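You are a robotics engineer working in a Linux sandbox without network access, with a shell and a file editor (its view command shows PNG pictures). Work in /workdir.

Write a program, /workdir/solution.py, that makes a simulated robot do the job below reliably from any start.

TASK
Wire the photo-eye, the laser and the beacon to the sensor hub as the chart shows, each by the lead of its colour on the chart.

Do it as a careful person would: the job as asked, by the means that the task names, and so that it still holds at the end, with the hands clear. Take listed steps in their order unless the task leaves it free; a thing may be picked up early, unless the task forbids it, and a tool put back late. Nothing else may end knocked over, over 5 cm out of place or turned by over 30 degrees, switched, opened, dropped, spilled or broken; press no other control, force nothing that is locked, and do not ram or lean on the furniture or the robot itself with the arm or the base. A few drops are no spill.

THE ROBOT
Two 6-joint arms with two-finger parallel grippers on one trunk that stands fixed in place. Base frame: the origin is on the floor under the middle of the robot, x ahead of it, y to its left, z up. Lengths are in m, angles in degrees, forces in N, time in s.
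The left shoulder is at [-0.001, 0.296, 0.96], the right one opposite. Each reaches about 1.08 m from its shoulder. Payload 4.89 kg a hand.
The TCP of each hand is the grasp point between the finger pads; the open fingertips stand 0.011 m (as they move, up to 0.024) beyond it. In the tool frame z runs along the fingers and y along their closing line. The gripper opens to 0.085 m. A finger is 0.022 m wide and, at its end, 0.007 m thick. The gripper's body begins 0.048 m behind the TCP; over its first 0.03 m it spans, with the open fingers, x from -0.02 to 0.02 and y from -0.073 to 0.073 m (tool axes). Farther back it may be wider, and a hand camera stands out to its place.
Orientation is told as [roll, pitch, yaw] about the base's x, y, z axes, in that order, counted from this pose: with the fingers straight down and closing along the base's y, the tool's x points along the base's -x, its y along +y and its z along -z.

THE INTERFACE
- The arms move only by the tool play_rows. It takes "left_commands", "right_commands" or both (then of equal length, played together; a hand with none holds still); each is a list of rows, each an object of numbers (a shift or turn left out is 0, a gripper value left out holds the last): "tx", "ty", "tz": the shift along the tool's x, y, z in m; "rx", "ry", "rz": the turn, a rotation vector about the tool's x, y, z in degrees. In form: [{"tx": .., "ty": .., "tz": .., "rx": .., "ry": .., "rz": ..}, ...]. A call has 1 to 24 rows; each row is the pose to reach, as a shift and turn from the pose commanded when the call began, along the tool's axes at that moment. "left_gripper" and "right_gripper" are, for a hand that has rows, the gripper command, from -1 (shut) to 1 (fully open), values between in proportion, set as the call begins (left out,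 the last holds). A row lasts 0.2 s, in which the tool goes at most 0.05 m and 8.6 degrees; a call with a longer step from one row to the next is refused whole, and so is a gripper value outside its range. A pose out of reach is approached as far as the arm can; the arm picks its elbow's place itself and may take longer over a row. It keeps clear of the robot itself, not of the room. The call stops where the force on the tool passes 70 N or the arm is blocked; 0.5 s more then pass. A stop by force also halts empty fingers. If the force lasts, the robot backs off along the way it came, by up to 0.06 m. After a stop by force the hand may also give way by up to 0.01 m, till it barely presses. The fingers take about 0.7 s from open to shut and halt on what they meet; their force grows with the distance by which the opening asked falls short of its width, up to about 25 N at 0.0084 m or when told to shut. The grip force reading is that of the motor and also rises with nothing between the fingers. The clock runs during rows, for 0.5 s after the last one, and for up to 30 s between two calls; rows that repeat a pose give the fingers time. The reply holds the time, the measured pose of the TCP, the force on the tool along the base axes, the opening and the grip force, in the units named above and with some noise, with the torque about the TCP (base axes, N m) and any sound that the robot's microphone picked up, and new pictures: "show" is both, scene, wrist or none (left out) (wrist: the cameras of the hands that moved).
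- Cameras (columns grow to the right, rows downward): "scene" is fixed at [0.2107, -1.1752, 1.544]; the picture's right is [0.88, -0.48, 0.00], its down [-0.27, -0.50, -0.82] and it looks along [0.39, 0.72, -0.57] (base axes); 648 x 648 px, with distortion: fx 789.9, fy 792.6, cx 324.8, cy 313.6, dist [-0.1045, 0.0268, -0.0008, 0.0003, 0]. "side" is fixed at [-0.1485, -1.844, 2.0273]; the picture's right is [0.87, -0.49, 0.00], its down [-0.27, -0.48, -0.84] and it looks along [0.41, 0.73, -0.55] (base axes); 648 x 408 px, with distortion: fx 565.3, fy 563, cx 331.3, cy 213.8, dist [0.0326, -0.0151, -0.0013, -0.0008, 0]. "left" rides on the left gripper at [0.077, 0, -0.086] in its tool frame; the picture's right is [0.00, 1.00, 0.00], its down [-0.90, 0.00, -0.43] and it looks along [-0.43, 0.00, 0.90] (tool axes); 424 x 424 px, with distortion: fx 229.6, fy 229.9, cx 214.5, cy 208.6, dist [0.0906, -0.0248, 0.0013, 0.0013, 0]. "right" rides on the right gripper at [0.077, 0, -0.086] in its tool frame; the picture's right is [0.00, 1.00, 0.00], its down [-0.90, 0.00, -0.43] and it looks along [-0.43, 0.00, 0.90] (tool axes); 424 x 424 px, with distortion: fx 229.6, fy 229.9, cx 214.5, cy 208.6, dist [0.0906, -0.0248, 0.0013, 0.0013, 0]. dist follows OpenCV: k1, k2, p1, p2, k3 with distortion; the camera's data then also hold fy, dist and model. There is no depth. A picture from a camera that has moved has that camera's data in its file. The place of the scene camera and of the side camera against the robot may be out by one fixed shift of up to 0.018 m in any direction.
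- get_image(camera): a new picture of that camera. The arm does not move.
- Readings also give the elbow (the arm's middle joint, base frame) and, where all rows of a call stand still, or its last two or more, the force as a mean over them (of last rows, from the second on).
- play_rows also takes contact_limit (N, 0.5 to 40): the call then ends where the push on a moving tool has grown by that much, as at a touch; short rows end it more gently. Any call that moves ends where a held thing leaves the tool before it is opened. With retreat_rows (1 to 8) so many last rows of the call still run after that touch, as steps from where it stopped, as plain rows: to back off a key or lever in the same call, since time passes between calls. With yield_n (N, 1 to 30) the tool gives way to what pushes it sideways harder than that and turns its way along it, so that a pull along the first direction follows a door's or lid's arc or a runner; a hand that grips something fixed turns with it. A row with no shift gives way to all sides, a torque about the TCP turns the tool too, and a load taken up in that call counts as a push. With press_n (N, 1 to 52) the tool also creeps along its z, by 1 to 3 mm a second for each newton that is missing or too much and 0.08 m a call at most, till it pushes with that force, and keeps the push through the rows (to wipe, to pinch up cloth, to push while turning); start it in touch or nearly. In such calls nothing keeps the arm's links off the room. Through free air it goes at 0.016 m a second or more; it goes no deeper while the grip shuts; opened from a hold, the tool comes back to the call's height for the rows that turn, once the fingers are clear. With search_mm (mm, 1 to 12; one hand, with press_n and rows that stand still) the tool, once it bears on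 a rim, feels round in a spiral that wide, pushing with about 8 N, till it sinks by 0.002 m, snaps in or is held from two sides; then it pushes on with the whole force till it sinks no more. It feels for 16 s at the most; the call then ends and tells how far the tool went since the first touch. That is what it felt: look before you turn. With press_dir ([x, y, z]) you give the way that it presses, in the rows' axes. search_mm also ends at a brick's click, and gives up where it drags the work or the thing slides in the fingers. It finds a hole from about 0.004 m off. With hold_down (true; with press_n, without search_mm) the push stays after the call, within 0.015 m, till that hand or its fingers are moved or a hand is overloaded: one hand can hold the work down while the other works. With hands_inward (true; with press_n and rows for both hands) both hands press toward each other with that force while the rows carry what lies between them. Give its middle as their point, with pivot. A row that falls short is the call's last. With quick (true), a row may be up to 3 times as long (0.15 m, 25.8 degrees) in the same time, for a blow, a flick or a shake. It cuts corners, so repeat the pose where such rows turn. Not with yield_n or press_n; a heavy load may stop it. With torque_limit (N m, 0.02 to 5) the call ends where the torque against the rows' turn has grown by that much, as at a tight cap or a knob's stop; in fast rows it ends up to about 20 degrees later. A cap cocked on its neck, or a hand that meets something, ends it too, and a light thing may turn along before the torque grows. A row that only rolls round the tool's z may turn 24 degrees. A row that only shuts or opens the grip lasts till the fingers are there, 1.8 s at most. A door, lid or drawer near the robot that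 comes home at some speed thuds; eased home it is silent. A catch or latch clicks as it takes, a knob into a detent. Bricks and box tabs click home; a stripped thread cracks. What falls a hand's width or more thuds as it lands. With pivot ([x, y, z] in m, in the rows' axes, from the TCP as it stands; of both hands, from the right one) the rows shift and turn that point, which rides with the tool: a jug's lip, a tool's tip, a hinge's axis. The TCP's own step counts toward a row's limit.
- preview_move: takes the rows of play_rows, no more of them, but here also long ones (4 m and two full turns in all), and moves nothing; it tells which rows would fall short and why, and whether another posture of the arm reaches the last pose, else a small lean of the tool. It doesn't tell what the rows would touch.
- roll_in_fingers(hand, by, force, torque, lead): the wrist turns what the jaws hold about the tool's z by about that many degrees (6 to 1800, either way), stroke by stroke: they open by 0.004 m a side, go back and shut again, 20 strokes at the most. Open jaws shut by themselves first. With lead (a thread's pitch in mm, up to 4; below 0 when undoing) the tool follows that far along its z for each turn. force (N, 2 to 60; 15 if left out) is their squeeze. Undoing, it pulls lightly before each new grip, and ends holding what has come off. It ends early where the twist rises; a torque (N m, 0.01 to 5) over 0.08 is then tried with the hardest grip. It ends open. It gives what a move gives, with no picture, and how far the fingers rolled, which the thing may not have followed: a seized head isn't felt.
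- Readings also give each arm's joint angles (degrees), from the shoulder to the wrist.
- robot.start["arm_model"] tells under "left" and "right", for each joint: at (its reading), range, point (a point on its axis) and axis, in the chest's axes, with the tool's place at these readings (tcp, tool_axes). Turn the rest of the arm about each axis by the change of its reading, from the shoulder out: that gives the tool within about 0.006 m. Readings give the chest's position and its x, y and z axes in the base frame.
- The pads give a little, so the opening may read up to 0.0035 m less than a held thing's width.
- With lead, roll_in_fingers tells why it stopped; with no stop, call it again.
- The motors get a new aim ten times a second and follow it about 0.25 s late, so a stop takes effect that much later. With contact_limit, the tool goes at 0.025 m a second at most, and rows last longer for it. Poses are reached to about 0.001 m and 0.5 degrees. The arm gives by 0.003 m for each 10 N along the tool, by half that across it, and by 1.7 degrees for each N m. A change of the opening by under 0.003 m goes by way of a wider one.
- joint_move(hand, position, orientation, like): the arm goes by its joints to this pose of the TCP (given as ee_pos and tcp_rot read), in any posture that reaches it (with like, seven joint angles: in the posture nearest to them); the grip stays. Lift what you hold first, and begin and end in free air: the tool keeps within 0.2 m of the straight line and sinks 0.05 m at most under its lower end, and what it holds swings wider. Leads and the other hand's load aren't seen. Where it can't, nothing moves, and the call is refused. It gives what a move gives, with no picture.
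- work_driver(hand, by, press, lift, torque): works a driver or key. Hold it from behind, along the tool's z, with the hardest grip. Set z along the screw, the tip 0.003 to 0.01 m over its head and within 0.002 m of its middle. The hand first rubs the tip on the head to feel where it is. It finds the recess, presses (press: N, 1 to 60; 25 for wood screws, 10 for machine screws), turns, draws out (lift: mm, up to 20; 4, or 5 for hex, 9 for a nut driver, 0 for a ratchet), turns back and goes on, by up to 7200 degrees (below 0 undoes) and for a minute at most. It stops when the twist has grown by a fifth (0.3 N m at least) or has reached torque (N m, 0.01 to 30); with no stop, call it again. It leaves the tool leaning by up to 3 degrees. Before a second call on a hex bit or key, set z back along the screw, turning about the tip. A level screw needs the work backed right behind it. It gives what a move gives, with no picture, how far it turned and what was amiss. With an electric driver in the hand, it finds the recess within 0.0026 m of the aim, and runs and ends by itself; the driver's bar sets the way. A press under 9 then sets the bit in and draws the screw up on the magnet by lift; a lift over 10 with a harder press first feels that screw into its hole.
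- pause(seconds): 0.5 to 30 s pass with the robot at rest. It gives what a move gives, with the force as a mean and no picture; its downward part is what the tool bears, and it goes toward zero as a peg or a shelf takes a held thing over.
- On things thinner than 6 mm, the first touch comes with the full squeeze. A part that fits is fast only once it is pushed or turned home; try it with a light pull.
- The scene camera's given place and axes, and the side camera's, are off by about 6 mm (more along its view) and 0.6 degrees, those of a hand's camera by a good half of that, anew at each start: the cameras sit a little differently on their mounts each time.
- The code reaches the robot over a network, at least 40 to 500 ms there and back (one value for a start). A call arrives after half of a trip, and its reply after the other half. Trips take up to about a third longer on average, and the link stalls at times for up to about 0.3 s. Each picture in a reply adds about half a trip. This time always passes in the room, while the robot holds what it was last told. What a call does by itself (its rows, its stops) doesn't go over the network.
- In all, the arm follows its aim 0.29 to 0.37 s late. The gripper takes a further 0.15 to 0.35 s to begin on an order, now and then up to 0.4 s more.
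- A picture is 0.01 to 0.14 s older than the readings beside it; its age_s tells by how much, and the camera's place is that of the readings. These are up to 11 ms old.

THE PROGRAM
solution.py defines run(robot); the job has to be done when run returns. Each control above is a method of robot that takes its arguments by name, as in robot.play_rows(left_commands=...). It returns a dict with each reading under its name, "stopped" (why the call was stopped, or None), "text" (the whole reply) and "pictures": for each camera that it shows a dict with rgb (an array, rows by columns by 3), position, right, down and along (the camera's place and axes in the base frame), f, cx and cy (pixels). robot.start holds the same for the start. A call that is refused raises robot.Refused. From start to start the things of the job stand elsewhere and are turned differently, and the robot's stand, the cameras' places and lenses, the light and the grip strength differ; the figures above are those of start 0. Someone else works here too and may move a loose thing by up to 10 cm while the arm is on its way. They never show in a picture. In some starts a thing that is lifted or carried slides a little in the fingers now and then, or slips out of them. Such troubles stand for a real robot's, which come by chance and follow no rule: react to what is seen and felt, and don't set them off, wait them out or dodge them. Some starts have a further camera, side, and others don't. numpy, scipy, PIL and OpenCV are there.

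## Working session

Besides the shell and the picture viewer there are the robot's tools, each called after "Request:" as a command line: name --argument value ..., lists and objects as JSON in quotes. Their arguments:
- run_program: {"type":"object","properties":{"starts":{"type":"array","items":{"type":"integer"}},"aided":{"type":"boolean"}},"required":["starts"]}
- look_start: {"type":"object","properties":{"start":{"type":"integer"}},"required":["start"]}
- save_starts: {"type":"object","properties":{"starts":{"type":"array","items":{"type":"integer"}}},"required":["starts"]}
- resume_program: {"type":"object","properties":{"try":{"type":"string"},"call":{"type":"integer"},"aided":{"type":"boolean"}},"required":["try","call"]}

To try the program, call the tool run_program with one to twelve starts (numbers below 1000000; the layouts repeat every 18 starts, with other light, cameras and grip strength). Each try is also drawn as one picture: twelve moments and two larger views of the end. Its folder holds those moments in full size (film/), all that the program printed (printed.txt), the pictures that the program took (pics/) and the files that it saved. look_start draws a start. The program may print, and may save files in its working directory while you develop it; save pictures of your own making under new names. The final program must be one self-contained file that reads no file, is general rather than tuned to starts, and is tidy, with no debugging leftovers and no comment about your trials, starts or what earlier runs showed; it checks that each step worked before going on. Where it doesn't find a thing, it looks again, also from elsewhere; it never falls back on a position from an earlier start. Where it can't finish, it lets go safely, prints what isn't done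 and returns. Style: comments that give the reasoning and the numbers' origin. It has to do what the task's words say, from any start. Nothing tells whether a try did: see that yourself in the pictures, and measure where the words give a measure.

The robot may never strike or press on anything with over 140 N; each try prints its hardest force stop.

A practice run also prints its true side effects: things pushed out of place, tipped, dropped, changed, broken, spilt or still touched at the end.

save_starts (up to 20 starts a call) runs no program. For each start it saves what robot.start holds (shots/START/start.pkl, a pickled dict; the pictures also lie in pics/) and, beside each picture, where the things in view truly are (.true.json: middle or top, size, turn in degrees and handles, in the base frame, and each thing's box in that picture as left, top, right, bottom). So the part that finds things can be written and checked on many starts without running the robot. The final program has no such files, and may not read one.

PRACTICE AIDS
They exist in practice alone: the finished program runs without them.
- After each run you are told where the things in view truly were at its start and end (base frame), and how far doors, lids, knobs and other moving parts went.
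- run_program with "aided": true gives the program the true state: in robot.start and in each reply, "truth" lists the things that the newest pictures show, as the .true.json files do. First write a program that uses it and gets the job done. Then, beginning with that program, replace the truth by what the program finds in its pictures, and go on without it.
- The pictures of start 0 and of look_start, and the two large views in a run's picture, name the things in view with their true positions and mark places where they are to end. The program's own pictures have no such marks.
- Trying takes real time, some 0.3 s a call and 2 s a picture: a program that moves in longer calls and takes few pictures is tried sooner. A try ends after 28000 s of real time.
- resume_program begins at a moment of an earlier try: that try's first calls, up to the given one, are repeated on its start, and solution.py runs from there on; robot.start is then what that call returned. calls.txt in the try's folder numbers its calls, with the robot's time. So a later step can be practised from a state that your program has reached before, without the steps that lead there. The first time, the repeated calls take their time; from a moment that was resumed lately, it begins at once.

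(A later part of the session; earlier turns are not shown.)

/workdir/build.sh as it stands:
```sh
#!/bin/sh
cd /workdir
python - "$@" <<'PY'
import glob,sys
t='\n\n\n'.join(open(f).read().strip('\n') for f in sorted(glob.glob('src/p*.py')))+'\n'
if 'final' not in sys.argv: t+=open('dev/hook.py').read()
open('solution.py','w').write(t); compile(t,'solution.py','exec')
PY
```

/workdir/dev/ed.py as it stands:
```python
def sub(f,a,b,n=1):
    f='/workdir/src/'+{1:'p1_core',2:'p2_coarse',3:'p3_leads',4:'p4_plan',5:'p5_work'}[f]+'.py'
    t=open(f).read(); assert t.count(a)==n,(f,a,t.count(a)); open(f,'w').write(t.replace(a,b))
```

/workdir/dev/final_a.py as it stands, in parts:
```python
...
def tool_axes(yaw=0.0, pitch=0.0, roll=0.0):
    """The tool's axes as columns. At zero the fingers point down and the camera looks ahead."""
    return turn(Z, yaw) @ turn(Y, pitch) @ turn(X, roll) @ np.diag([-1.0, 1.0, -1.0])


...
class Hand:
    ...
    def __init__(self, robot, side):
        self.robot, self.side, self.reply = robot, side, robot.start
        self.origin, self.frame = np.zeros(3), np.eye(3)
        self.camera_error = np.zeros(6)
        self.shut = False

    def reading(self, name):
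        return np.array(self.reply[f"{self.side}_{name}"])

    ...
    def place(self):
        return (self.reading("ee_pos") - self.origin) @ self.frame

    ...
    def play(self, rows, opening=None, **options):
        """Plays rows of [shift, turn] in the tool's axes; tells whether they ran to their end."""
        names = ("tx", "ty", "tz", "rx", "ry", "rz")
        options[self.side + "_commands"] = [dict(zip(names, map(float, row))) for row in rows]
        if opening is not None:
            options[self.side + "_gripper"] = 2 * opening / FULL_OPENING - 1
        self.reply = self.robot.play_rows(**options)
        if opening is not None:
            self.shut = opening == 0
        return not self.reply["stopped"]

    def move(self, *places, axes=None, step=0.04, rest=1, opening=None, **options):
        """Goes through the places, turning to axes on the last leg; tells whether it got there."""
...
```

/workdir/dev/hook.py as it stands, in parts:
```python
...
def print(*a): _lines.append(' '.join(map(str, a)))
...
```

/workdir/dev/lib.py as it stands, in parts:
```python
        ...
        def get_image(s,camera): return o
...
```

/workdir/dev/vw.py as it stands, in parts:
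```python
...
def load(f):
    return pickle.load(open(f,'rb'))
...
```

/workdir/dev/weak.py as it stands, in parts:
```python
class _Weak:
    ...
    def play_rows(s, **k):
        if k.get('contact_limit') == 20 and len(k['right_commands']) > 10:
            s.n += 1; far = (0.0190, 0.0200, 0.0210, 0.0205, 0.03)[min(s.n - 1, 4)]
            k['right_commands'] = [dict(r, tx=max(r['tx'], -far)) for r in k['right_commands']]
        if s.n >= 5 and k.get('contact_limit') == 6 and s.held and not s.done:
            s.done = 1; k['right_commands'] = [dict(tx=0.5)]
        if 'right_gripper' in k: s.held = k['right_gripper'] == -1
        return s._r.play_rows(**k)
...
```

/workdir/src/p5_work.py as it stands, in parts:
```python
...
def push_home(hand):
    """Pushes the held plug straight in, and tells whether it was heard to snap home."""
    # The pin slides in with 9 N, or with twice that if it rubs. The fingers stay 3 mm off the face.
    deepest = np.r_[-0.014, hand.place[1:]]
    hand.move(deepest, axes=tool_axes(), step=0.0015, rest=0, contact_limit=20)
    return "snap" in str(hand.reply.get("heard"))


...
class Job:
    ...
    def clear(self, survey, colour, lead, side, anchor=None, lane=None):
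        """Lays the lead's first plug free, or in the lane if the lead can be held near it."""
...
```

Request:
run_program --starts '[282,283,284,285,286,287,90000,90001,90002,90003,90004,90005]'

```text
start 282: the program ran to its end; ended at 592 s after 232 calls; force stops 0; side effects: none; picture: runs/016_start282/film.png
truly, at the start (base frame, m): yellow lead middle [0.695, -0.194, 0.723]; yellow plug middle [0.66, 0.028, 0.727], turned 11.0 degrees; yellow plug middle [0.745, -0.413, 0.727], turned -160.0 degrees; green lead middle [0.629, -0.341, 0.723]; green plug middle [0.607, -0.119, 0.727], turned 6.0 degrees; green plug middle [0.651, -0.564, 0.727], turned -174.0 degrees; orange lead middle [0.707, -0.341, 0.724]; orange plug middle [0.716, -0.121, 0.728], turned -11.0 degrees; orange plug middle [0.712, -0.564, 0.727], turned 178.0 degrees; folded orange t-shirt middle [0.723, 0.254, 0.751], turned -89.0 degrees
truly, at the end (base frame, m): yellow lead middle [0.665, -0.14, 0.742]; yellow plug middle [0.764, -0.015, 0.766], turned -90.0 degrees; yellow plug middle [0.764, -0.278, 0.766], turned -89.0 degrees; green lead middle [0.663, -0.235, 0.743]; green plug middle [0.764, -0.115, 0.765], turned -89.0 degrees; green plug middle [0.764, -0.367, 0.766], turned -90.0 degrees; orange lead middle [0.666, -0.363, 0.747]; orange plug middle [0.764, -0.233, 0.766], turned -90.0 degrees; orange plug middle [0.764, -0.505, 0.766], turned -90.0 degrees; folded orange t-shirt middle [0.723, 0.254, 0.751], turned -89.0 degrees; folded yellow t-shirt middle [0.72, 0.258, 0.73], turned -91.0 degrees
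Moving the green lead.
Moving the orange lead.
Plugging the yellow lead into its left socket.
Plugging the yellow lead into its right socket.
Plugging the green lead into its left socket.
Plugging the green lead into its right socket.
Plugging the orange lead into its left socket.
Plugging the orange lead into its right socket.
All three devices are wired.

start 283: the program ran to its end; ended at 502 s after 232 calls; force stops 0; side effects: none; picture: runs/016_start283/film.png
truly, at the start (base frame, m): yellow lead middle [0.69, -0.179, 0.723]; yellow plug middle [0.706, 0.043, 0.727], turned -5.0 degrees; yellow plug middle [0.685, -0.402, 0.727], turned 178.0 degrees; green lead middle [0.62, -0.218, 0.723]; green plug middle [0.608, 0.005, 0.727], turned 3.0 degrees; green plug middle [0.633, -0.442, 0.727], turned -177.0 degrees; orange lead middle [0.727, -0.348, 0.723]; orange plug middle [0.724, -0.125, 0.727], turned 6.0 degrees; orange plug middle [0.703, -0.57, 0.727], turned 170.0 degrees; folded orange t-shirt middle [0.723, 0.254, 0.751], turned -89.0 degrees; folded yellow t-shirt middle [0.72, 0.258, 0.73], turned -91.0 degrees
truly, at the end (base frame, m): yellow lead middle [0.665, -0.141, 0.742]; yellow plug middle [0.763, -0.015, 0.765], turned -90.0 degrees; yellow plug middle [0.764, -0.277, 0.766], turned -90.0 degrees; green lead middle [0.663, -0.235, 0.744]; green plug middle [0.764, -0.115, 0.766], turned -90.0 degrees; green plug middle [0.764, -0.367, 0.766], turned -90.0 degrees; orange lead middle [0.667, -0.363, 0.747]; orange plug middle [0.764, -0.232, 0.766], turned -90.0 degrees; orange plug middle [0.764, -0.505, 0.766], turned -90.0 degrees; folded orange t-shirt middle [0.723, 0.254, 0.751], turned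 -89.0 degrees; folded yellow t-shirt middle [0.72, 0.258, 0.73], turned -91.0 degrees
Moving the green lead.
Moving the orange lead.
Plugging the yellow lead into its left socket.
Plugging the yellow lead into its right socket.
Plugging the green lead into its left socket.
Plugging the green lead into its right socket.
Plugging the orange lead into its left socket.
Plugging the orange lead into its right socket.
All three devices are wired.

start 284: the program ran to its end; ended at 754 s after 352 calls; force stops 0; side effects: none; picture: runs/016_start284/film.png
truly, at the start (base frame, m): yellow lead middle [0.715, -0.305, 0.723]; yellow plug middle [0.698, -0.085, 0.727], turned -2.0 degrees; yellow plug middle [0.738, -0.525, 0.727], turned 179.0 degrees; green lead middle [0.735, -0.3, 0.724]; green plug middle [0.757, -0.078, 0.727], turned 6.0 degrees; green plug middle [0.683, -0.518, 0.727], turned 167.0 degrees; orange lead middle [0.786, -0.388, 0.723]; orange plug middle [0.773, -0.164, 0.727], turned 2.0 degrees; orange plug middle [0.8, -0.611, 0.727], turned -176.0 degrees
truly, at the end (base frame, m): yellow lead middle [0.716, -0.19, 0.742]; yellow plug middle [0.814, -0.065, 0.766], turned -90.0 degrees; yellow plug middle [0.814, -0.327, 0.766], turned -90.0 degrees; green lead middle [0.714, -0.293, 0.751]; green plug middle [0.814, -0.165, 0.766], turned 90.0 degrees; green plug middle [0.814, -0.417, 0.766], turned 92.0 degrees; orange lead middle [0.717, -0.413, 0.746]; orange plug middle [0.814, -0.283, 0.766], turned -90.0 degrees; orange plug middle [0.814, -0.555, 0.766], turned -90.0 degrees; folded orange t-shirt middle [0.773, 0.204, 0.751], turned -89.0 degrees; folded yellow t-shirt middle [0.77, 0.208, 0.73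], turned -91.0 degrees
Moving the green lead.
Moving the orange lead.
Moving the orange lead.
Plugging the yellow lead into its left socket.
Plugging the yellow lead into its right socket.
Moving the green lead.
Moving the orange lead.
Moving the green lead.
Plugging the green lead into its left socket.
Plugging the green lead into its right socket.
Plugging the orange lead into its left socket.
Plugging the orange lead into its right socket.
All three devices are wired.

start 285: the program ran to its end; ended at 539 s after 263 calls; force stops 0; side effects: none; picture: runs/016_start285/film.png
truly, at the start (base frame, m): yellow lead middle [0.706, -0.267, 0.727]; yellow plug middle [0.723, -0.044, 0.727], turned 175.0 degrees; yellow plug middle [0.69, -0.491, 0.727], turned -4.0 degrees; green lead middle [0.668, -0.387, 0.723]; green plug middle [0.68, -0.163, 0.727], turned -3.0 degrees; green plug middle [0.656, -0.61, 0.727], turned 177.0 degrees; orange lead middle [0.755, -0.36, 0.723]; orange plug middle [0.785, -0.139, 0.727], turned -5.0 degrees; orange plug middle [0.754, -0.583, 0.727], turned -171.0 degrees; folded orange t-shirt middle [0.773, 0.204, 0.751], turned -89.0 degrees; folded yellow t-shirt middle [0.77, 0.208, 0.73], turned -91.0 degrees
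truly, at the end (base frame, m): yellow lead middle [0.718, -0.203, 0.747]; yellow plug middle [0.814, -0.065, 0.766], turned 90.0 degrees; yellow plug middle [0.814, -0.327, 0.766], turned 90.0 degrees; green lead middle [0.713, -0.285, 0.744]; green plug middle [0.814, -0.165, 0.766], turned -90.0 degrees; green plug middle [0.814, -0.417, 0.766], turned -90.0 degrees; orange lead middle [0.716, -0.413, 0.748]; orange plug middle [0.814, -0.283, 0.766], turned -90.0 degrees; orange plug middle [0.814, -0.555, 0.766], turned -90.0 degrees; folded orange t-shirt middle [0.773, 0.204, 0.751], turned -89.0 degrees; folded yellow t-shirt middle [0.77, 0.208, 0.73], turned -91.0 degrees
Moving the green lead.
Moving the orange lead.
Plugging the yellow lead into its left socket.
Moving the orange lead.
Plugging the yellow lead into its right socket.
Plugging the green lead into its left socket.
Plugging the green lead into its right socket.
Plugging the orange lead into its left socket.
Plugging the orange lead into its right socket.
All three devices are wired.

start 286: the program ran to its end; ended at 654 s after 313 calls; force stops 0; side effects: none; picture: runs/016_start286/film.png
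truly, at the start (base frame, m): yellow lead middle [0.663, -0.176, 0.724]; yellow plug middle [0.705, 0.044, 0.727], turned -10.0 degrees; yellow plug middle [0.616, -0.394, 0.728], turned 166.0 degrees; green lead middle [0.641, -0.348, 0.723]; green plug middle [0.658, -0.125, 0.727], turned -6.0 degrees; green plug middle [0.623, -0.57, 0.727], turned 176.0 degrees; orange lead middle [0.728, -0.311, 0.723]; orange plug middle [0.734, -0.088, 0.727], turned -1.0 degrees; orange plug middle [0.723, -0.535, 0.727], turned 179.0 degrees
truly, at the end (base frame, m): yellow lead middle [0.665, -0.141, 0.742]; yellow plug middle [0.764, -0.015, 0.766], turned -90.0 degrees; yellow plug middle [0.764, -0.277, 0.766], turned -91.0 degrees; green lead middle [0.663, -0.235, 0.743]; green plug middle [0.764, -0.115, 0.766], turned -90.0 degrees; green plug middle [0.764, -0.367, 0.766], turned -90.0 degrees; orange lead middle [0.666, -0.364, 0.747]; orange plug middle [0.764, -0.233, 0.766], turned -90.0 degrees; orange plug middle [0.764, -0.505, 0.766], turned -90.0 degrees; folded orange t-shirt middle [0.723, 0.254, 0.751], turned -89.0 degrees; folded yellow t-shirt middle [0.72, 0.258, 0.73], turned -91.0 degrees
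Moving the green lead.
Moving the orange lead.
Moving the orange lead.
Plugging the yellow lead into its left socket.
Moving the green lead.
Plugging the yellow lead into its right socket.
Plugging the green lead into its left socket.
Plugging the green lead into its right socket.
Plugging the orange lead into its left socket.
The orange plug did not go in.
Plugging the orange lead into its left socket.
Plugging the orange lead into its right socket.
All three devices are wired.

start 287: the program ran to its end; ended at 484 s after 234 calls; force stops 0; side effects: none; picture: runs/016_start287/film.png
truly, at the start (base frame, m): yellow lead middle [0.71, -0.274, 0.723]; yellow plug middle [0.686, -0.053, 0.727], turned 10.0 degrees; yellow plug middle [0.689, -0.493, 0.727], turned 164.0 degrees; green lead middle [0.653, -0.34, 0.723]; green plug middle [0.622, -0.119, 0.727], turned 8.0 degrees; green plug middle [0.686, -0.561, 0.727], turned -170.0 degrees; orange lead middle [0.775, -0.357, 0.723]; orange plug middle [0.791, -0.134, 0.727], turned -4.0 degrees; orange plug middle [0.758, -0.58, 0.727], turned 174.0 degrees
truly, at the end (base frame, m): yellow lead middle [0.716, -0.191, 0.742]; yellow plug middle [0.814, -0.065, 0.766], turned -90.0 degrees; yellow plug middle [0.814, -0.327, 0.766], turned -90.0 degrees; green lead middle [0.713, -0.285, 0.742]; green plug middle [0.814, -0.165, 0.766], turned -90.0 degrees; green plug middle [0.814, -0.417, 0.766], turned -90.0 degrees; orange lead middle [0.717, -0.414, 0.745]; orange plug middle [0.813, -0.282, 0.765], turned -90.0 degrees; orange plug middle [0.814, -0.555, 0.766], turned -90.0 degrees; folded orange t-shirt middle [0.773, 0.204, 0.751], turned -89.0 degrees; folded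 yellow t-shirt middle [0.77, 0.208, 0.73], turned -91.0 degrees
Moving the green lead.
Moving the orange lead.
Plugging the yellow lead into its left socket.
Plugging the yellow lead into its right socket.
Plugging the green lead into its left socket.
Plugging the green lead into its right socket.
Plugging the orange lead into its left socket.
Plugging the orange lead into its right socket.
All three devices are wired.

start 90000: the program ran to its end; ended at 637 s after 288 calls; force stops 0; side effects: none; picture: runs/016_start90000/film.png
truly, at the start (base frame, m): yellow lead middle [0.711, -0.235, 0.724]; yellow plug middle [0.747, -0.013, 0.727], turned -9.0 degrees; yellow plug middle [0.667, -0.454, 0.727], turned 167.0 degrees; green lead middle [0.688, -0.344, 0.723]; green plug middle [0.649, -0.126, 0.727], turned 7.0 degrees; green plug middle [0.725, -0.562, 0.727], turned -176.0 degrees; orange lead middle [0.795, -0.385, 0.723]; orange plug middle [0.793, -0.161, 0.727], turned 1.0 degrees; orange plug middle [0.798, -0.608, 0.727], turned -179.0 degrees; folded orange t-shirt middle [0.773, 0.204, 0.751], turned -89.0 degrees; folded yellow t-shirt middle [0.77, 0.208, 0.73], turned -91.0 degrees
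truly, at the end (base frame, m): yellow lead middle [0.715, -0.192, 0.741]; yellow plug middle [0.813, -0.065, 0.765], turned -90.0 degrees; yellow plug middle [0.814, -0.327, 0.766], turned -90.0 degrees; green lead middle [0.713, -0.285, 0.742]; green plug middle [0.814, -0.165, 0.766], turned -90.0 degrees; green plug middle [0.814, -0.417, 0.765], turned -90.0 degrees; orange lead middle [0.716, -0.414, 0.747]; orange plug middle [0.814, -0.283, 0.766], turned -89.0 degrees; orange plug middle [0.814, -0.555, 0.765], turned -89.0 degrees; folded orange t-shirt middle [0.773, 0.204, 0.751], turned -89.0 degrees; folded yellow t-shirt middle [0.77, 0.208, 0.73], turned -91.0 degrees
Moving the green lead.
Moving the orange lead.
Moving the orange lead.
Plugging the yellow lead into its left socket.
Moving the green lead.
Plugging the yellow lead into its right socket.
Plugging the green lead into its left socket.
Plugging the green lead into its right socket.
Plugging the orange lead into its left socket.
Plugging the orange lead into its right socket.
All three devices are wired.

start 90001: the program ran to its end; ended at 552 s after 259 calls; force stops 0; side effects: none; picture: runs/016_start90001/film.png
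truly, at the start (base frame, m): yellow lead middle [0.628, -0.258, 0.723]; yellow plug middle [0.654, -0.035, 0.727], turned -7.0 degrees; yellow plug middle [0.61, -0.481, 0.727], turned 178.0 degrees; green lead middle [0.619, -0.266, 0.724]; green plug middle [0.589, -0.044, 0.727], turned 5.0 degrees; green plug middle [0.662, -0.486, 0.727], turned -165.0 degrees; orange lead middle [0.734, -0.266, 0.723]; orange plug middle [0.744, -0.043, 0.727], turned -2.0 degrees; orange plug middle [0.724, -0.49, 0.727], turned 178.0 degrees
truly, at the end (base frame, m): yellow lead middle [0.665, -0.14, 0.742]; yellow plug middle [0.764, -0.015, 0.766], turned -90.0 degrees; yellow plug middle [0.764, -0.277, 0.766], turned -90.0 degrees; green lead middle [0.663, -0.235, 0.743]; green plug middle [0.764, -0.115, 0.766], turned -90.0 degrees; green plug middle [0.764, -0.367, 0.766], turned -90.0 degrees; orange lead middle [0.667, -0.364, 0.747]; orange plug middle [0.764, -0.233, 0.766], turned -90.0 degrees; orange plug middle [0.764, -0.505, 0.766], turned -90.0 degrees; folded orange t-shirt middle [0.723, 0.254, 0.751], turned -89.0 degrees; folded yellow t-shirt middle [0.72, 0.258, 0.73], turned -91.0 degrees
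Moving the green lead.
Moving the orange lead.
Plugging the yellow lead into its left socket.
Plugging the yellow lead into its right socket.
Plugging the green lead into its left socket.
The green plug did not go in.
Plugging the green lead into its left socket.
Plugging the green lead into its right socket.
Plugging the orange lead into its left socket.
Plugging the orange lead into its right socket.
All three devices are wired.

start 90002: the program ran to its end; ended at 591 s after 257 calls; force stops 0; side effects: none; picture: runs/016_start90002/film.png
truly, at the start (base frame, m): yellow lead middle [0.699, -0.204, 0.724]; yellow plug middle [0.711, 0.019, 0.727], turned -2.0 degrees; yellow plug middle [0.689, -0.427, 0.727], turned -180.0 degrees; green lead middle [0.646, -0.303, 0.723]; green plug middle [0.642, -0.079, 0.727], turned 1.0 degrees; green plug middle [0.65, -0.527, 0.727], turned -179.0 degrees; orange lead middle [0.716, -0.352, 0.724]; orange plug middle [0.727, -0.13, 0.728], turned -5.0 degrees; orange plug middle [0.709, -0.575, 0.727], turned 179.0 degrees; folded orange t-shirt middle [0.723, 0.254, 0.751], turned -89.0 degrees; folded yellow t-shirt middle [0.72, 0.258, 0.73], turned -91.0 degrees
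truly, at the end (base frame, m): yellow lead middle [0.665, -0.143, 0.742]; yellow plug middle [0.764, -0.015, 0.766], turned -90.0 degrees; yellow plug middle [0.764, -0.277, 0.765], turned -90.0 degrees; green lead middle [0.663, -0.235, 0.743]; green plug middle [0.764, -0.115, 0.766], turned -90.0 degrees; green plug middle [0.764, -0.368, 0.766], turned -90.0 degrees; orange lead middle [0.667, -0.363, 0.746]; orange plug middle [0.764, -0.233, 0.766], turned -90.0 degrees; orange plug middle [0.764, -0.505, 0.766], turned -90.0 degrees; folded orange t-shirt middle [0.723, 0.254, 0.751], turned -89.0 degrees; folded yellow t-shirt middle [0.72, 0.258, 0.73], turned -91.0 degrees
Moving the green lead.
Moving the orange lead.
Plugging the yellow lead into its left socket.
Moving the orange lead.
Plugging the yellow lead into its right socket.
Plugging the green lead into its left socket.
Plugging the green lead into its right socket.
Plugging the orange lead into its left socket.
Plugging the orange lead into its right socket.
All three devices are wired.

start 90003: the program ran to its end; ended at 578 s after 278 calls; force stops 0; side effects: none; picture: runs/016_start90003/film.png
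truly, at the start (base frame, m): yellow lead middle [0.698, -0.244, 0.723]; yellow plug middle [0.716, -0.024, 0.727], turned -11.0 degrees; yellow plug middle [0.696, -0.465, 0.727], turned 179.0 degrees; green lead middle [0.624, -0.319, 0.723]; green plug middle [0.617, -0.095, 0.727], turned 2.0 degrees; green plug middle [0.631, -0.542, 0.727], turned -178.0 degrees; orange lead middle [0.758, -0.371, 0.726]; orange plug middle [0.742, -0.148, 0.727], turned -176.0 degrees; orange plug middle [0.754, -0.595, 0.727], turned -4.0 degrees; folded orange t-shirt middle [0.723, 0.254, 0.751], turned -89.0 degrees
truly, at the end (base frame, m): yellow lead middle [0.665, -0.141, 0.743]; yellow plug middle [0.764, -0.015, 0.766], turned -90.0 degrees; yellow plug middle [0.764, -0.277, 0.766], turned -90.0 degrees; green lead middle [0.663, -0.235, 0.744]; green plug middle [0.764, -0.115, 0.766], turned -90.0 degrees; green plug middle [0.764, -0.367, 0.766], turned -90.0 degrees; orange lead middle [0.667, -0.373, 0.753]; orange plug middle [0.764, -0.233, 0.766], turned 90.0 degrees; orange plug middle [0.764, -0.505, 0.766], turned 90.0 degrees; folded orange t-shirt middle [0.723, 0.254, 0.751], turned -89.0 degrees; folded yellow t-shirt middle [0.72, 0.258, 0.73], turned -91.0 degrees
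Moving the green lead.
Moving the orange lead.
Plugging the yellow lead into its left socket.
Plugging the yellow lead into its right socket.
Plugging the green lead into its left socket.
Plugging the green lead into its right socket.
Pushing a yellow plug home again.
Plugging the orange lead into its left socket.
Moving the orange lead.
Plugging the orange lead into its right socket.
All three devices are wired.

start 90004: the program ran to its end; ended at 532 s after 254 calls; force stops 0; side effects: none; picture: runs/016_start90004/film.png
truly, at the start (base frame, m): yellow lead middle [0.707, -0.189, 0.723]; yellow plug middle [0.709, 0.035, 0.727], turned 0.0 degrees; yellow plug middle [0.706, -0.413, 0.727], turned 180.0 degrees; green lead middle [0.66, -0.365, 0.723]; green plug middle [0.644, -0.141, 0.727], turned 4.0 degrees; green plug middle [0.675, -0.588, 0.727], turned -176.0 degrees; orange lead middle [0.752, -0.343, 0.723]; orange plug middle [0.75, -0.119, 0.727], turned 0.0 degrees; orange plug middle [0.753, -0.567, 0.727], turned -180.0 degrees
truly, at the end (base frame, m): yellow lead middle [0.666, -0.141, 0.742]; yellow plug middle [0.764, -0.015, 0.766], turned -90.0 degrees; yellow plug middle [0.764, -0.278, 0.766], turned -90.0 degrees; green lead middle [0.663, -0.235, 0.743]; green plug middle [0.764, -0.115, 0.766], turned -90.0 degrees; green plug middle [0.764, -0.368, 0.766], turned -90.0 degrees; orange lead middle [0.668, -0.374, 0.751]; orange plug middle [0.764, -0.233, 0.765], turned 90.0 degrees; orange plug middle [0.764, -0.505, 0.766], turned 90.0 degrees; folded orange t-shirt middle [0.723, 0.254, 0.751], turned -89.0 degrees; folded yellow t-shirt middle [0.72, 0.258, 0.73], turned -91.0 degrees
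Moving the green lead.
Moving the orange lead.
Moving the orange lead.
Plugging the yellow lead into its left socket.
Plugging the yellow lead into its right socket.
Plugging the green lead into its left socket.
Plugging the green lead into its right socket.
Plugging the orange lead into its left socket.
Plugging the orange lead into its right socket.
All three devices are wired.

start 90005: the program ran to its end; ended at 529 s after 251 calls; force stops 0; side effects: none; picture: runs/016_start90005/film.png
truly, at the start (base frame, m): yellow lead middle [0.683, -0.177, 0.723]; yellow plug middle [0.683, 0.046, 0.727], turned 1.0 degrees; yellow plug middle [0.674, -0.4, 0.727], turned 176.0 degrees; green lead middle [0.633, -0.24, 0.723]; green plug middle [0.634, -0.017, 0.727], turned -2.0 degrees; green plug middle [0.634, -0.464, 0.727], turned -180.0 degrees; orange lead middle [0.679, -0.304, 0.724]; orange plug middle [0.654, -0.087, 0.727], turned -5.0 degrees; orange plug middle [0.727, -0.52, 0.727], turned -173.0 degrees; folded orange t-shirt middle [0.723, 0.254, 0.751], turned -89.0 degrees; folded yellow t-shirt middle [0.72, 0.258, 0.73], turned -91.0 degrees
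truly, at the end (base frame, m): yellow lead middle [0.665, -0.14, 0.742]; yellow plug middle [0.764, -0.015, 0.766], turned -90.0 degrees; yellow plug middle [0.764, -0.277, 0.766], turned -90.0 degrees; green lead middle [0.663, -0.235, 0.742]; green plug middle [0.764, -0.115, 0.766], turned -90.0 degrees; green plug middle [0.764, -0.367, 0.765], turned -90.0 degrees; orange lead middle [0.667, -0.363, 0.747]; orange plug middle [0.764, -0.233, 0.766], turned -90.0 degrees; orange plug middle [0.764, -0.505, 0.766], turned -90.0 degrees; folded orange t-shirt middle [0.723, 0.254, 0.751], turned -89.0 degrees; folded yellow t-shirt middle [0.72, 0.258, 0.73], turned -91.0 degrees
Moving the green lead.
Moving the orange lead.
Moving the orange lead.
Plugging the yellow lead into its left socket.
Plugging the yellow lead into its right socket.
Plugging the green lead into its left socket.
Plugging the green lead into its right socket.
Plugging the orange lead into its left socket.
Plugging the orange lead into its right socket.
All three devices are wired.
```

```bash
cd /workdir && ls runs/016_start286 && python - <<'EOF'
for d in ('016_start286','016_start90001'):
    L=[l.split() for l in open(f'runs/{d}/calls.txt') if l[0].isdigit()]
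    # runs of play_rows between pictures
    out=[];k=0
    while k<len(L):
        j=k
        while j<len(L) and L[j][3]=='play_rows': j+=1
        if j-k>=6: out.append((int(L[k][0]),int(L[j-1][0])))
        k=j+1
    print(d,out)
EOF
```

```text
calls.txt
film
film.png
pics
printed.txt
solution.py
016_start286 [(36, 45), (57, 65), (77, 86), (104, 118), (130, 138), (150, 163), (179, 192), (204, 217), (234, 254), (266, 280), (292, 304)]
016_start90001 [(36, 45), (57, 66), (78, 90), (102, 114), (130, 148), (160, 173), (185, 196), (213, 225), (237, 250)]
```

```bash
cd /workdir && sed -n '232,256p' runs/016_start286/calls.txt | awk '{printf "%s:%s ", $1,$2}'; echo; sed -n '128,150p' runs/016_start90001/calls.txt | awk '{printf "%s:%s ", $1,$2}'; echo; sed -n '264,282p' runs/016_start286/calls.txt | awk '{printf "%s:%s ", $1,$2}'
cat > solution.py <<'EOF'
import numpy as np
from PIL import Image
def run(robot):
    s = robot.start
    print('start', s['right_ee_pos'], s['right_tcp_rot'], s['right_opening'], s['right_wrist_force'], s.get('stopped'))
    r = robot.get_image(camera='right')
    Image.fromarray(r['pictures']['right']['rgb']).save('held.png')
    p = np.array(s['right_ee_pos'])
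    for t in r.get('truth', []):
        if 'plug' in str(t.get('name', '')):
            m = np.array(t.get('middle'))
            if np.linalg.norm(m - p) < 0.04: print(t['name'], (m - p).round(4), {k: v for k, v in t.items() if k not in ('name', 'middle', 'box')})
    r = robot.play_rows(right_commands=[dict(tx=-0.00145 * (i + 1)) for i in range(20)], contact_limit=20)
    print(r['right_ee_pos'], r['right_wrist_force'], r.get('heard'), r['stopped'])
EOF
```

```text
232:495.5 233:495.6 234:496.6 235:501.4 236:504.0 237:506.0 238:507.7 239:512.0 240:515.1 241:516.2 242:518.9 243:520.0 244:521.1 245:525.8 246:526.7 247:530.0 248:531.9 249:536.0 250:536.9 251:540.9 252:542.8 253:544.7 254:548.4 255:548.5 256:550.8 
128:284.2 129:284.3 130:285.3 131:290.2 132:292.6 133:295.0 134:296.7 135:301.2 136:304.4 137:305.5 138:308.3 139:309.4 140:310.6 141:314.0 142:315.6 143:319.7 144:320.6 145:324.6 146:326.8 147:328.7 148:332.4 149:332.6 150:335.0 
264:564.8 265:564.9 266:565.8 267:570.6 268:573.1 269:575.2 270:576.9 271:578.6 272:581.9 273:582.9 274:585.7 275:586.8 276:587.9 277:592.4 278:594.7 279:596.2 280:598.9 281:599.0 282:601.3 
```

Request:
resume_program --try "016_start286" --call 244 --aided true

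```text
start 286: the program crashed; ended at 519 s after 1 calls; force stops 0; side effects: green sensor lead is still touched; picture: runs/017_start286/film.png
truly, at the start (base frame, m): yellow lead middle [0.663, -0.176, 0.724]; yellow plug middle [0.705, 0.044, 0.727], turned -10.0 degrees; yellow plug middle [0.616, -0.394, 0.728], turned 166.0 degrees; green lead middle [0.641, -0.348, 0.723]; green plug middle [0.658, -0.125, 0.727], turned -6.0 degrees; green plug middle [0.623, -0.57, 0.727], turned 176.0 degrees; orange lead middle [0.728, -0.311, 0.723]; orange plug middle [0.734, -0.088, 0.727], turned -1.0 degrees; orange plug middle [0.723, -0.535, 0.727], turned 179.0 degrees
truly, at the end (base frame, m): yellow lead middle [0.68, -0.128, 0.743]; yellow plug middle [0.764, -0.015, 0.766], turned -90.0 degrees; yellow plug middle [0.764, -0.277, 0.766], turned -90.0 degrees; green lead middle [0.697, -0.197, 0.745]; green plug middle [0.762, -0.163, 0.727], turned -22.0 degrees; green plug middle [0.561, -0.263, 0.729], turned 116.0 degrees; orange lead middle [0.639, -0.782, 0.725]; orange plug middle [0.648, -0.558, 0.727], turned 175.0 degrees; orange plug middle [0.636, -1.007, 0.728], turned -1.0 degrees
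start [0.7329, -0.2307, 0.7813] [0.0, 0.4, 0.5] 0.0041 [-0.2, 0.0, -0.2] None
Traceback (most recent call last):
  File "solution.py", line 12, in run
    if np.linalg.norm(m - p) < 0.04: print(t['name'], (m - p).round(4), {k: v for k, v in t.items() if k not in ('name', 'middle', 'box')})
                      ~~^~~
TypeError: unsupported operand type(s) for -: 'NoneType' and 'float'
```

Request:
resume_program --try "016_start90001" --call 140 --aided true

```text
start 90001: the program crashed; ended at 309 s after 1 calls; force stops 0; side effects: green sensor lead a is still touched; picture: runs/018_start90001/film.png
truly, at the start (base frame, m): yellow lead middle [0.628, -0.258, 0.723]; yellow plug middle [0.654, -0.035, 0.727], turned -7.0 degrees; yellow plug middle [0.61, -0.481, 0.727], turned 178.0 degrees; green lead middle [0.619, -0.266, 0.724]; green plug middle [0.589, -0.044, 0.727], turned 5.0 degrees; green plug middle [0.662, -0.486, 0.727], turned -165.0 degrees; orange lead middle [0.734, -0.266, 0.723]; orange plug middle [0.744, -0.043, 0.727], turned -2.0 degrees; orange plug middle [0.724, -0.49, 0.727], turned 178.0 degrees
truly, at the end (base frame, m): yellow lead middle [0.632, -0.131, 0.733]; yellow plug middle [0.764, -0.015, 0.766], turned -90.0 degrees; yellow plug middle [0.638, -0.337, 0.728], turned -158.0 degrees; green lead middle [0.63, -0.252, 0.735]; green plug middle [0.752, -0.115, 0.767], turned -90.0 degrees; green plug middle [0.612, -0.466, 0.728], turned -174.0 degrees; orange lead middle [0.64, -0.794, 0.723]; orange plug middle [0.654, -0.57, 0.728], turned -4.0 degrees; orange plug middle [0.637, -1.018, 0.728], turned -179.0 degrees; folded orange t-shirt middle [0.723, 0.254, 0.751], turned -89.0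 degrees; folded yellow t-shirt middle [0.72, 0.258, 0.73], turned -91.0 degrees
start [0.745, -0.1154, 0.7852] [0.0, 0.0, -0.2] 0.0148 [0.2, -0.2, -0.3] None
Traceback (most recent call last):
  File "solution.py", line 12, in run
    if np.linalg.norm(m - p) < 0.04: print(t['name'], (m - p).round(4), {k: v for k, v in t.items() if k not in ('name', 'middle', 'box')})
                      ~~^~~
TypeError: unsupported operand type(s) for -: 'NoneType' and 'float'
```

```bash
cd /workdir/dev && python - <<'EOF'
from ed import sub
sub(1,'''        self.shut = False
''','''        self.shut, self.sounds = False, []
''')
sub(1,'''        if opening is not None:
            self.shut = opening == 0
''','''        self.sounds.append(str(self.reply.get("heard")))
        if opening is not None:
            self.shut = opening == 0
''')
sub(5,'''    hand.move(deepest, axes=tool_axes(), step=0.0015, rest=0, contact_limit=20)
    return "snap" in str(hand.reply.get("heard"))
''','''    hand.sounds.clear()
    hand.move(deepest, axes=tool_axes(), step=0.0015, rest=0, contact_limit=20)
    return any("snap" in sound for sound in hand.sounds)
''')
EOF
cd /workdir; f=$(ls shots/0/pics/*right*.true.json shots/0/*right*.true.json 2>/dev/null | head -1); python -c "
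import json,sys; t=json.load(open('$f')); t=t if isinstance(t,list) else list(t.values())[0]; print([x for x in t if 'plug' in str(x)][:2])"
```

```text
Traceback (most recent call last):
  File "<string>", line 2, in <module>
    import json,sys; t=json.load(open('shots/0/pics/000_right.true.json')); t=t if isinstance(t,list) else list(t.values())[0]; print([x for x in t if 'plug' in str(x)][:2])
                                                                                                                                                  ^
TypeError: 'float' object is not iterable
```

```bash
cd /workdir; python -c "
import json,sys; t=json.load(open('shots/0/pics/000_right.true.json')); print(str(t)[:900])"; cat dev/held.py | head -30
```

```text
{'time_s': 0.0, 'things': [{'name': 'yellow lead', 'centre': [0.711, -0.235, 0.724], 'corners': [[0.672, -0.431, 0.727], [0.743, -0.037, 0.727], [0.743, -0.037, 0.727], [0.672, -0.431, 0.727]], 'top_z': 0.728, 'box': [239, 285, 425, 317]}, {'name': 'yellow plug', 'centre': [0.747, -0.013, 0.727], 'size': [0.015, 0.015, 0.052], 'yaw': -9.0, 'tilt': 90, 'foot_top_z': [0.719, 0.736], 'box': [423, 313, 433, 321]}, {'name': 'yellow plug', 'centre': [0.667, -0.454, 0.727], 'size': [0.015, 0.015, 0.052], 'yaw': 167.0, 'tilt': 90, 'foot_top_z': [0.719, 0.736], 'box': [215, 279, 240, 289]}, {'name': 'green lead', 'centre': [0.688, -0.344, 0.723], 'corners': [[0.723, -0.538, 0.727], [0.723, -0.538, 0.727], [0.652, -0.15, 0.727], [0.652, -0.15, 0.727]], 'top_z': 0.727, 'box': [189, 277, 381, 308]}, {'name': 'green plug', 'centre': [0.649, -0.126, 0.727], 'size': [0.015, 0.015, 0.052], 'yaw': 7.0, '
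# held.py RUN... : crops of the held plug, after the grasp and before the socket
from lib import *
import os
ims=[]
for d in sys.argv[1:]:
    log=LOG(os.path.basename(d)); row=[]
    for i,(n,k,o) in enumerate(log):
        if 'right_opening' in o: last=o
        if n=='get_image' and 'right' in o['pictures'] and 0.01<last['right_opening']<0.02:
            im=flip(o['pictures']['right']['rgb'][225:345,180:250]).copy(); cv2.putText(im,str(i),(0,10),0,0.35,(255,255,255),1); row.append(im)
    ims.append(np.hstack(row))
vsheet(ims,2)
```

```bash
cd /workdir; cat > dev/probe.py <<'EOF'


_push2 = push_home
def push_home(hand):
    r = hand.robot.get_image(camera='right'); p = hand.reading('ee_pos')
    T = r.get('truth') or []; T = T['things'] if isinstance(T, dict) else T
    near = [(np.round((np.array(t['centre']) - p) * 1000, 1), t['yaw'], t['tilt']) for t in T if 'plug' in t['name'] and np.linalg.norm(np.array(t['centre']) - p) < 0.035]
    print('   held', near[:1], hand.place.round(4), hand.opening)
    o = _push2(hand); print('   after', hand.reading('wrist_force'), (hand.reply['stopped'] or '')[:18]); return o
EOF
./build.sh && cat dev/probe.py >> solution.py
```

```text
(no output)
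```

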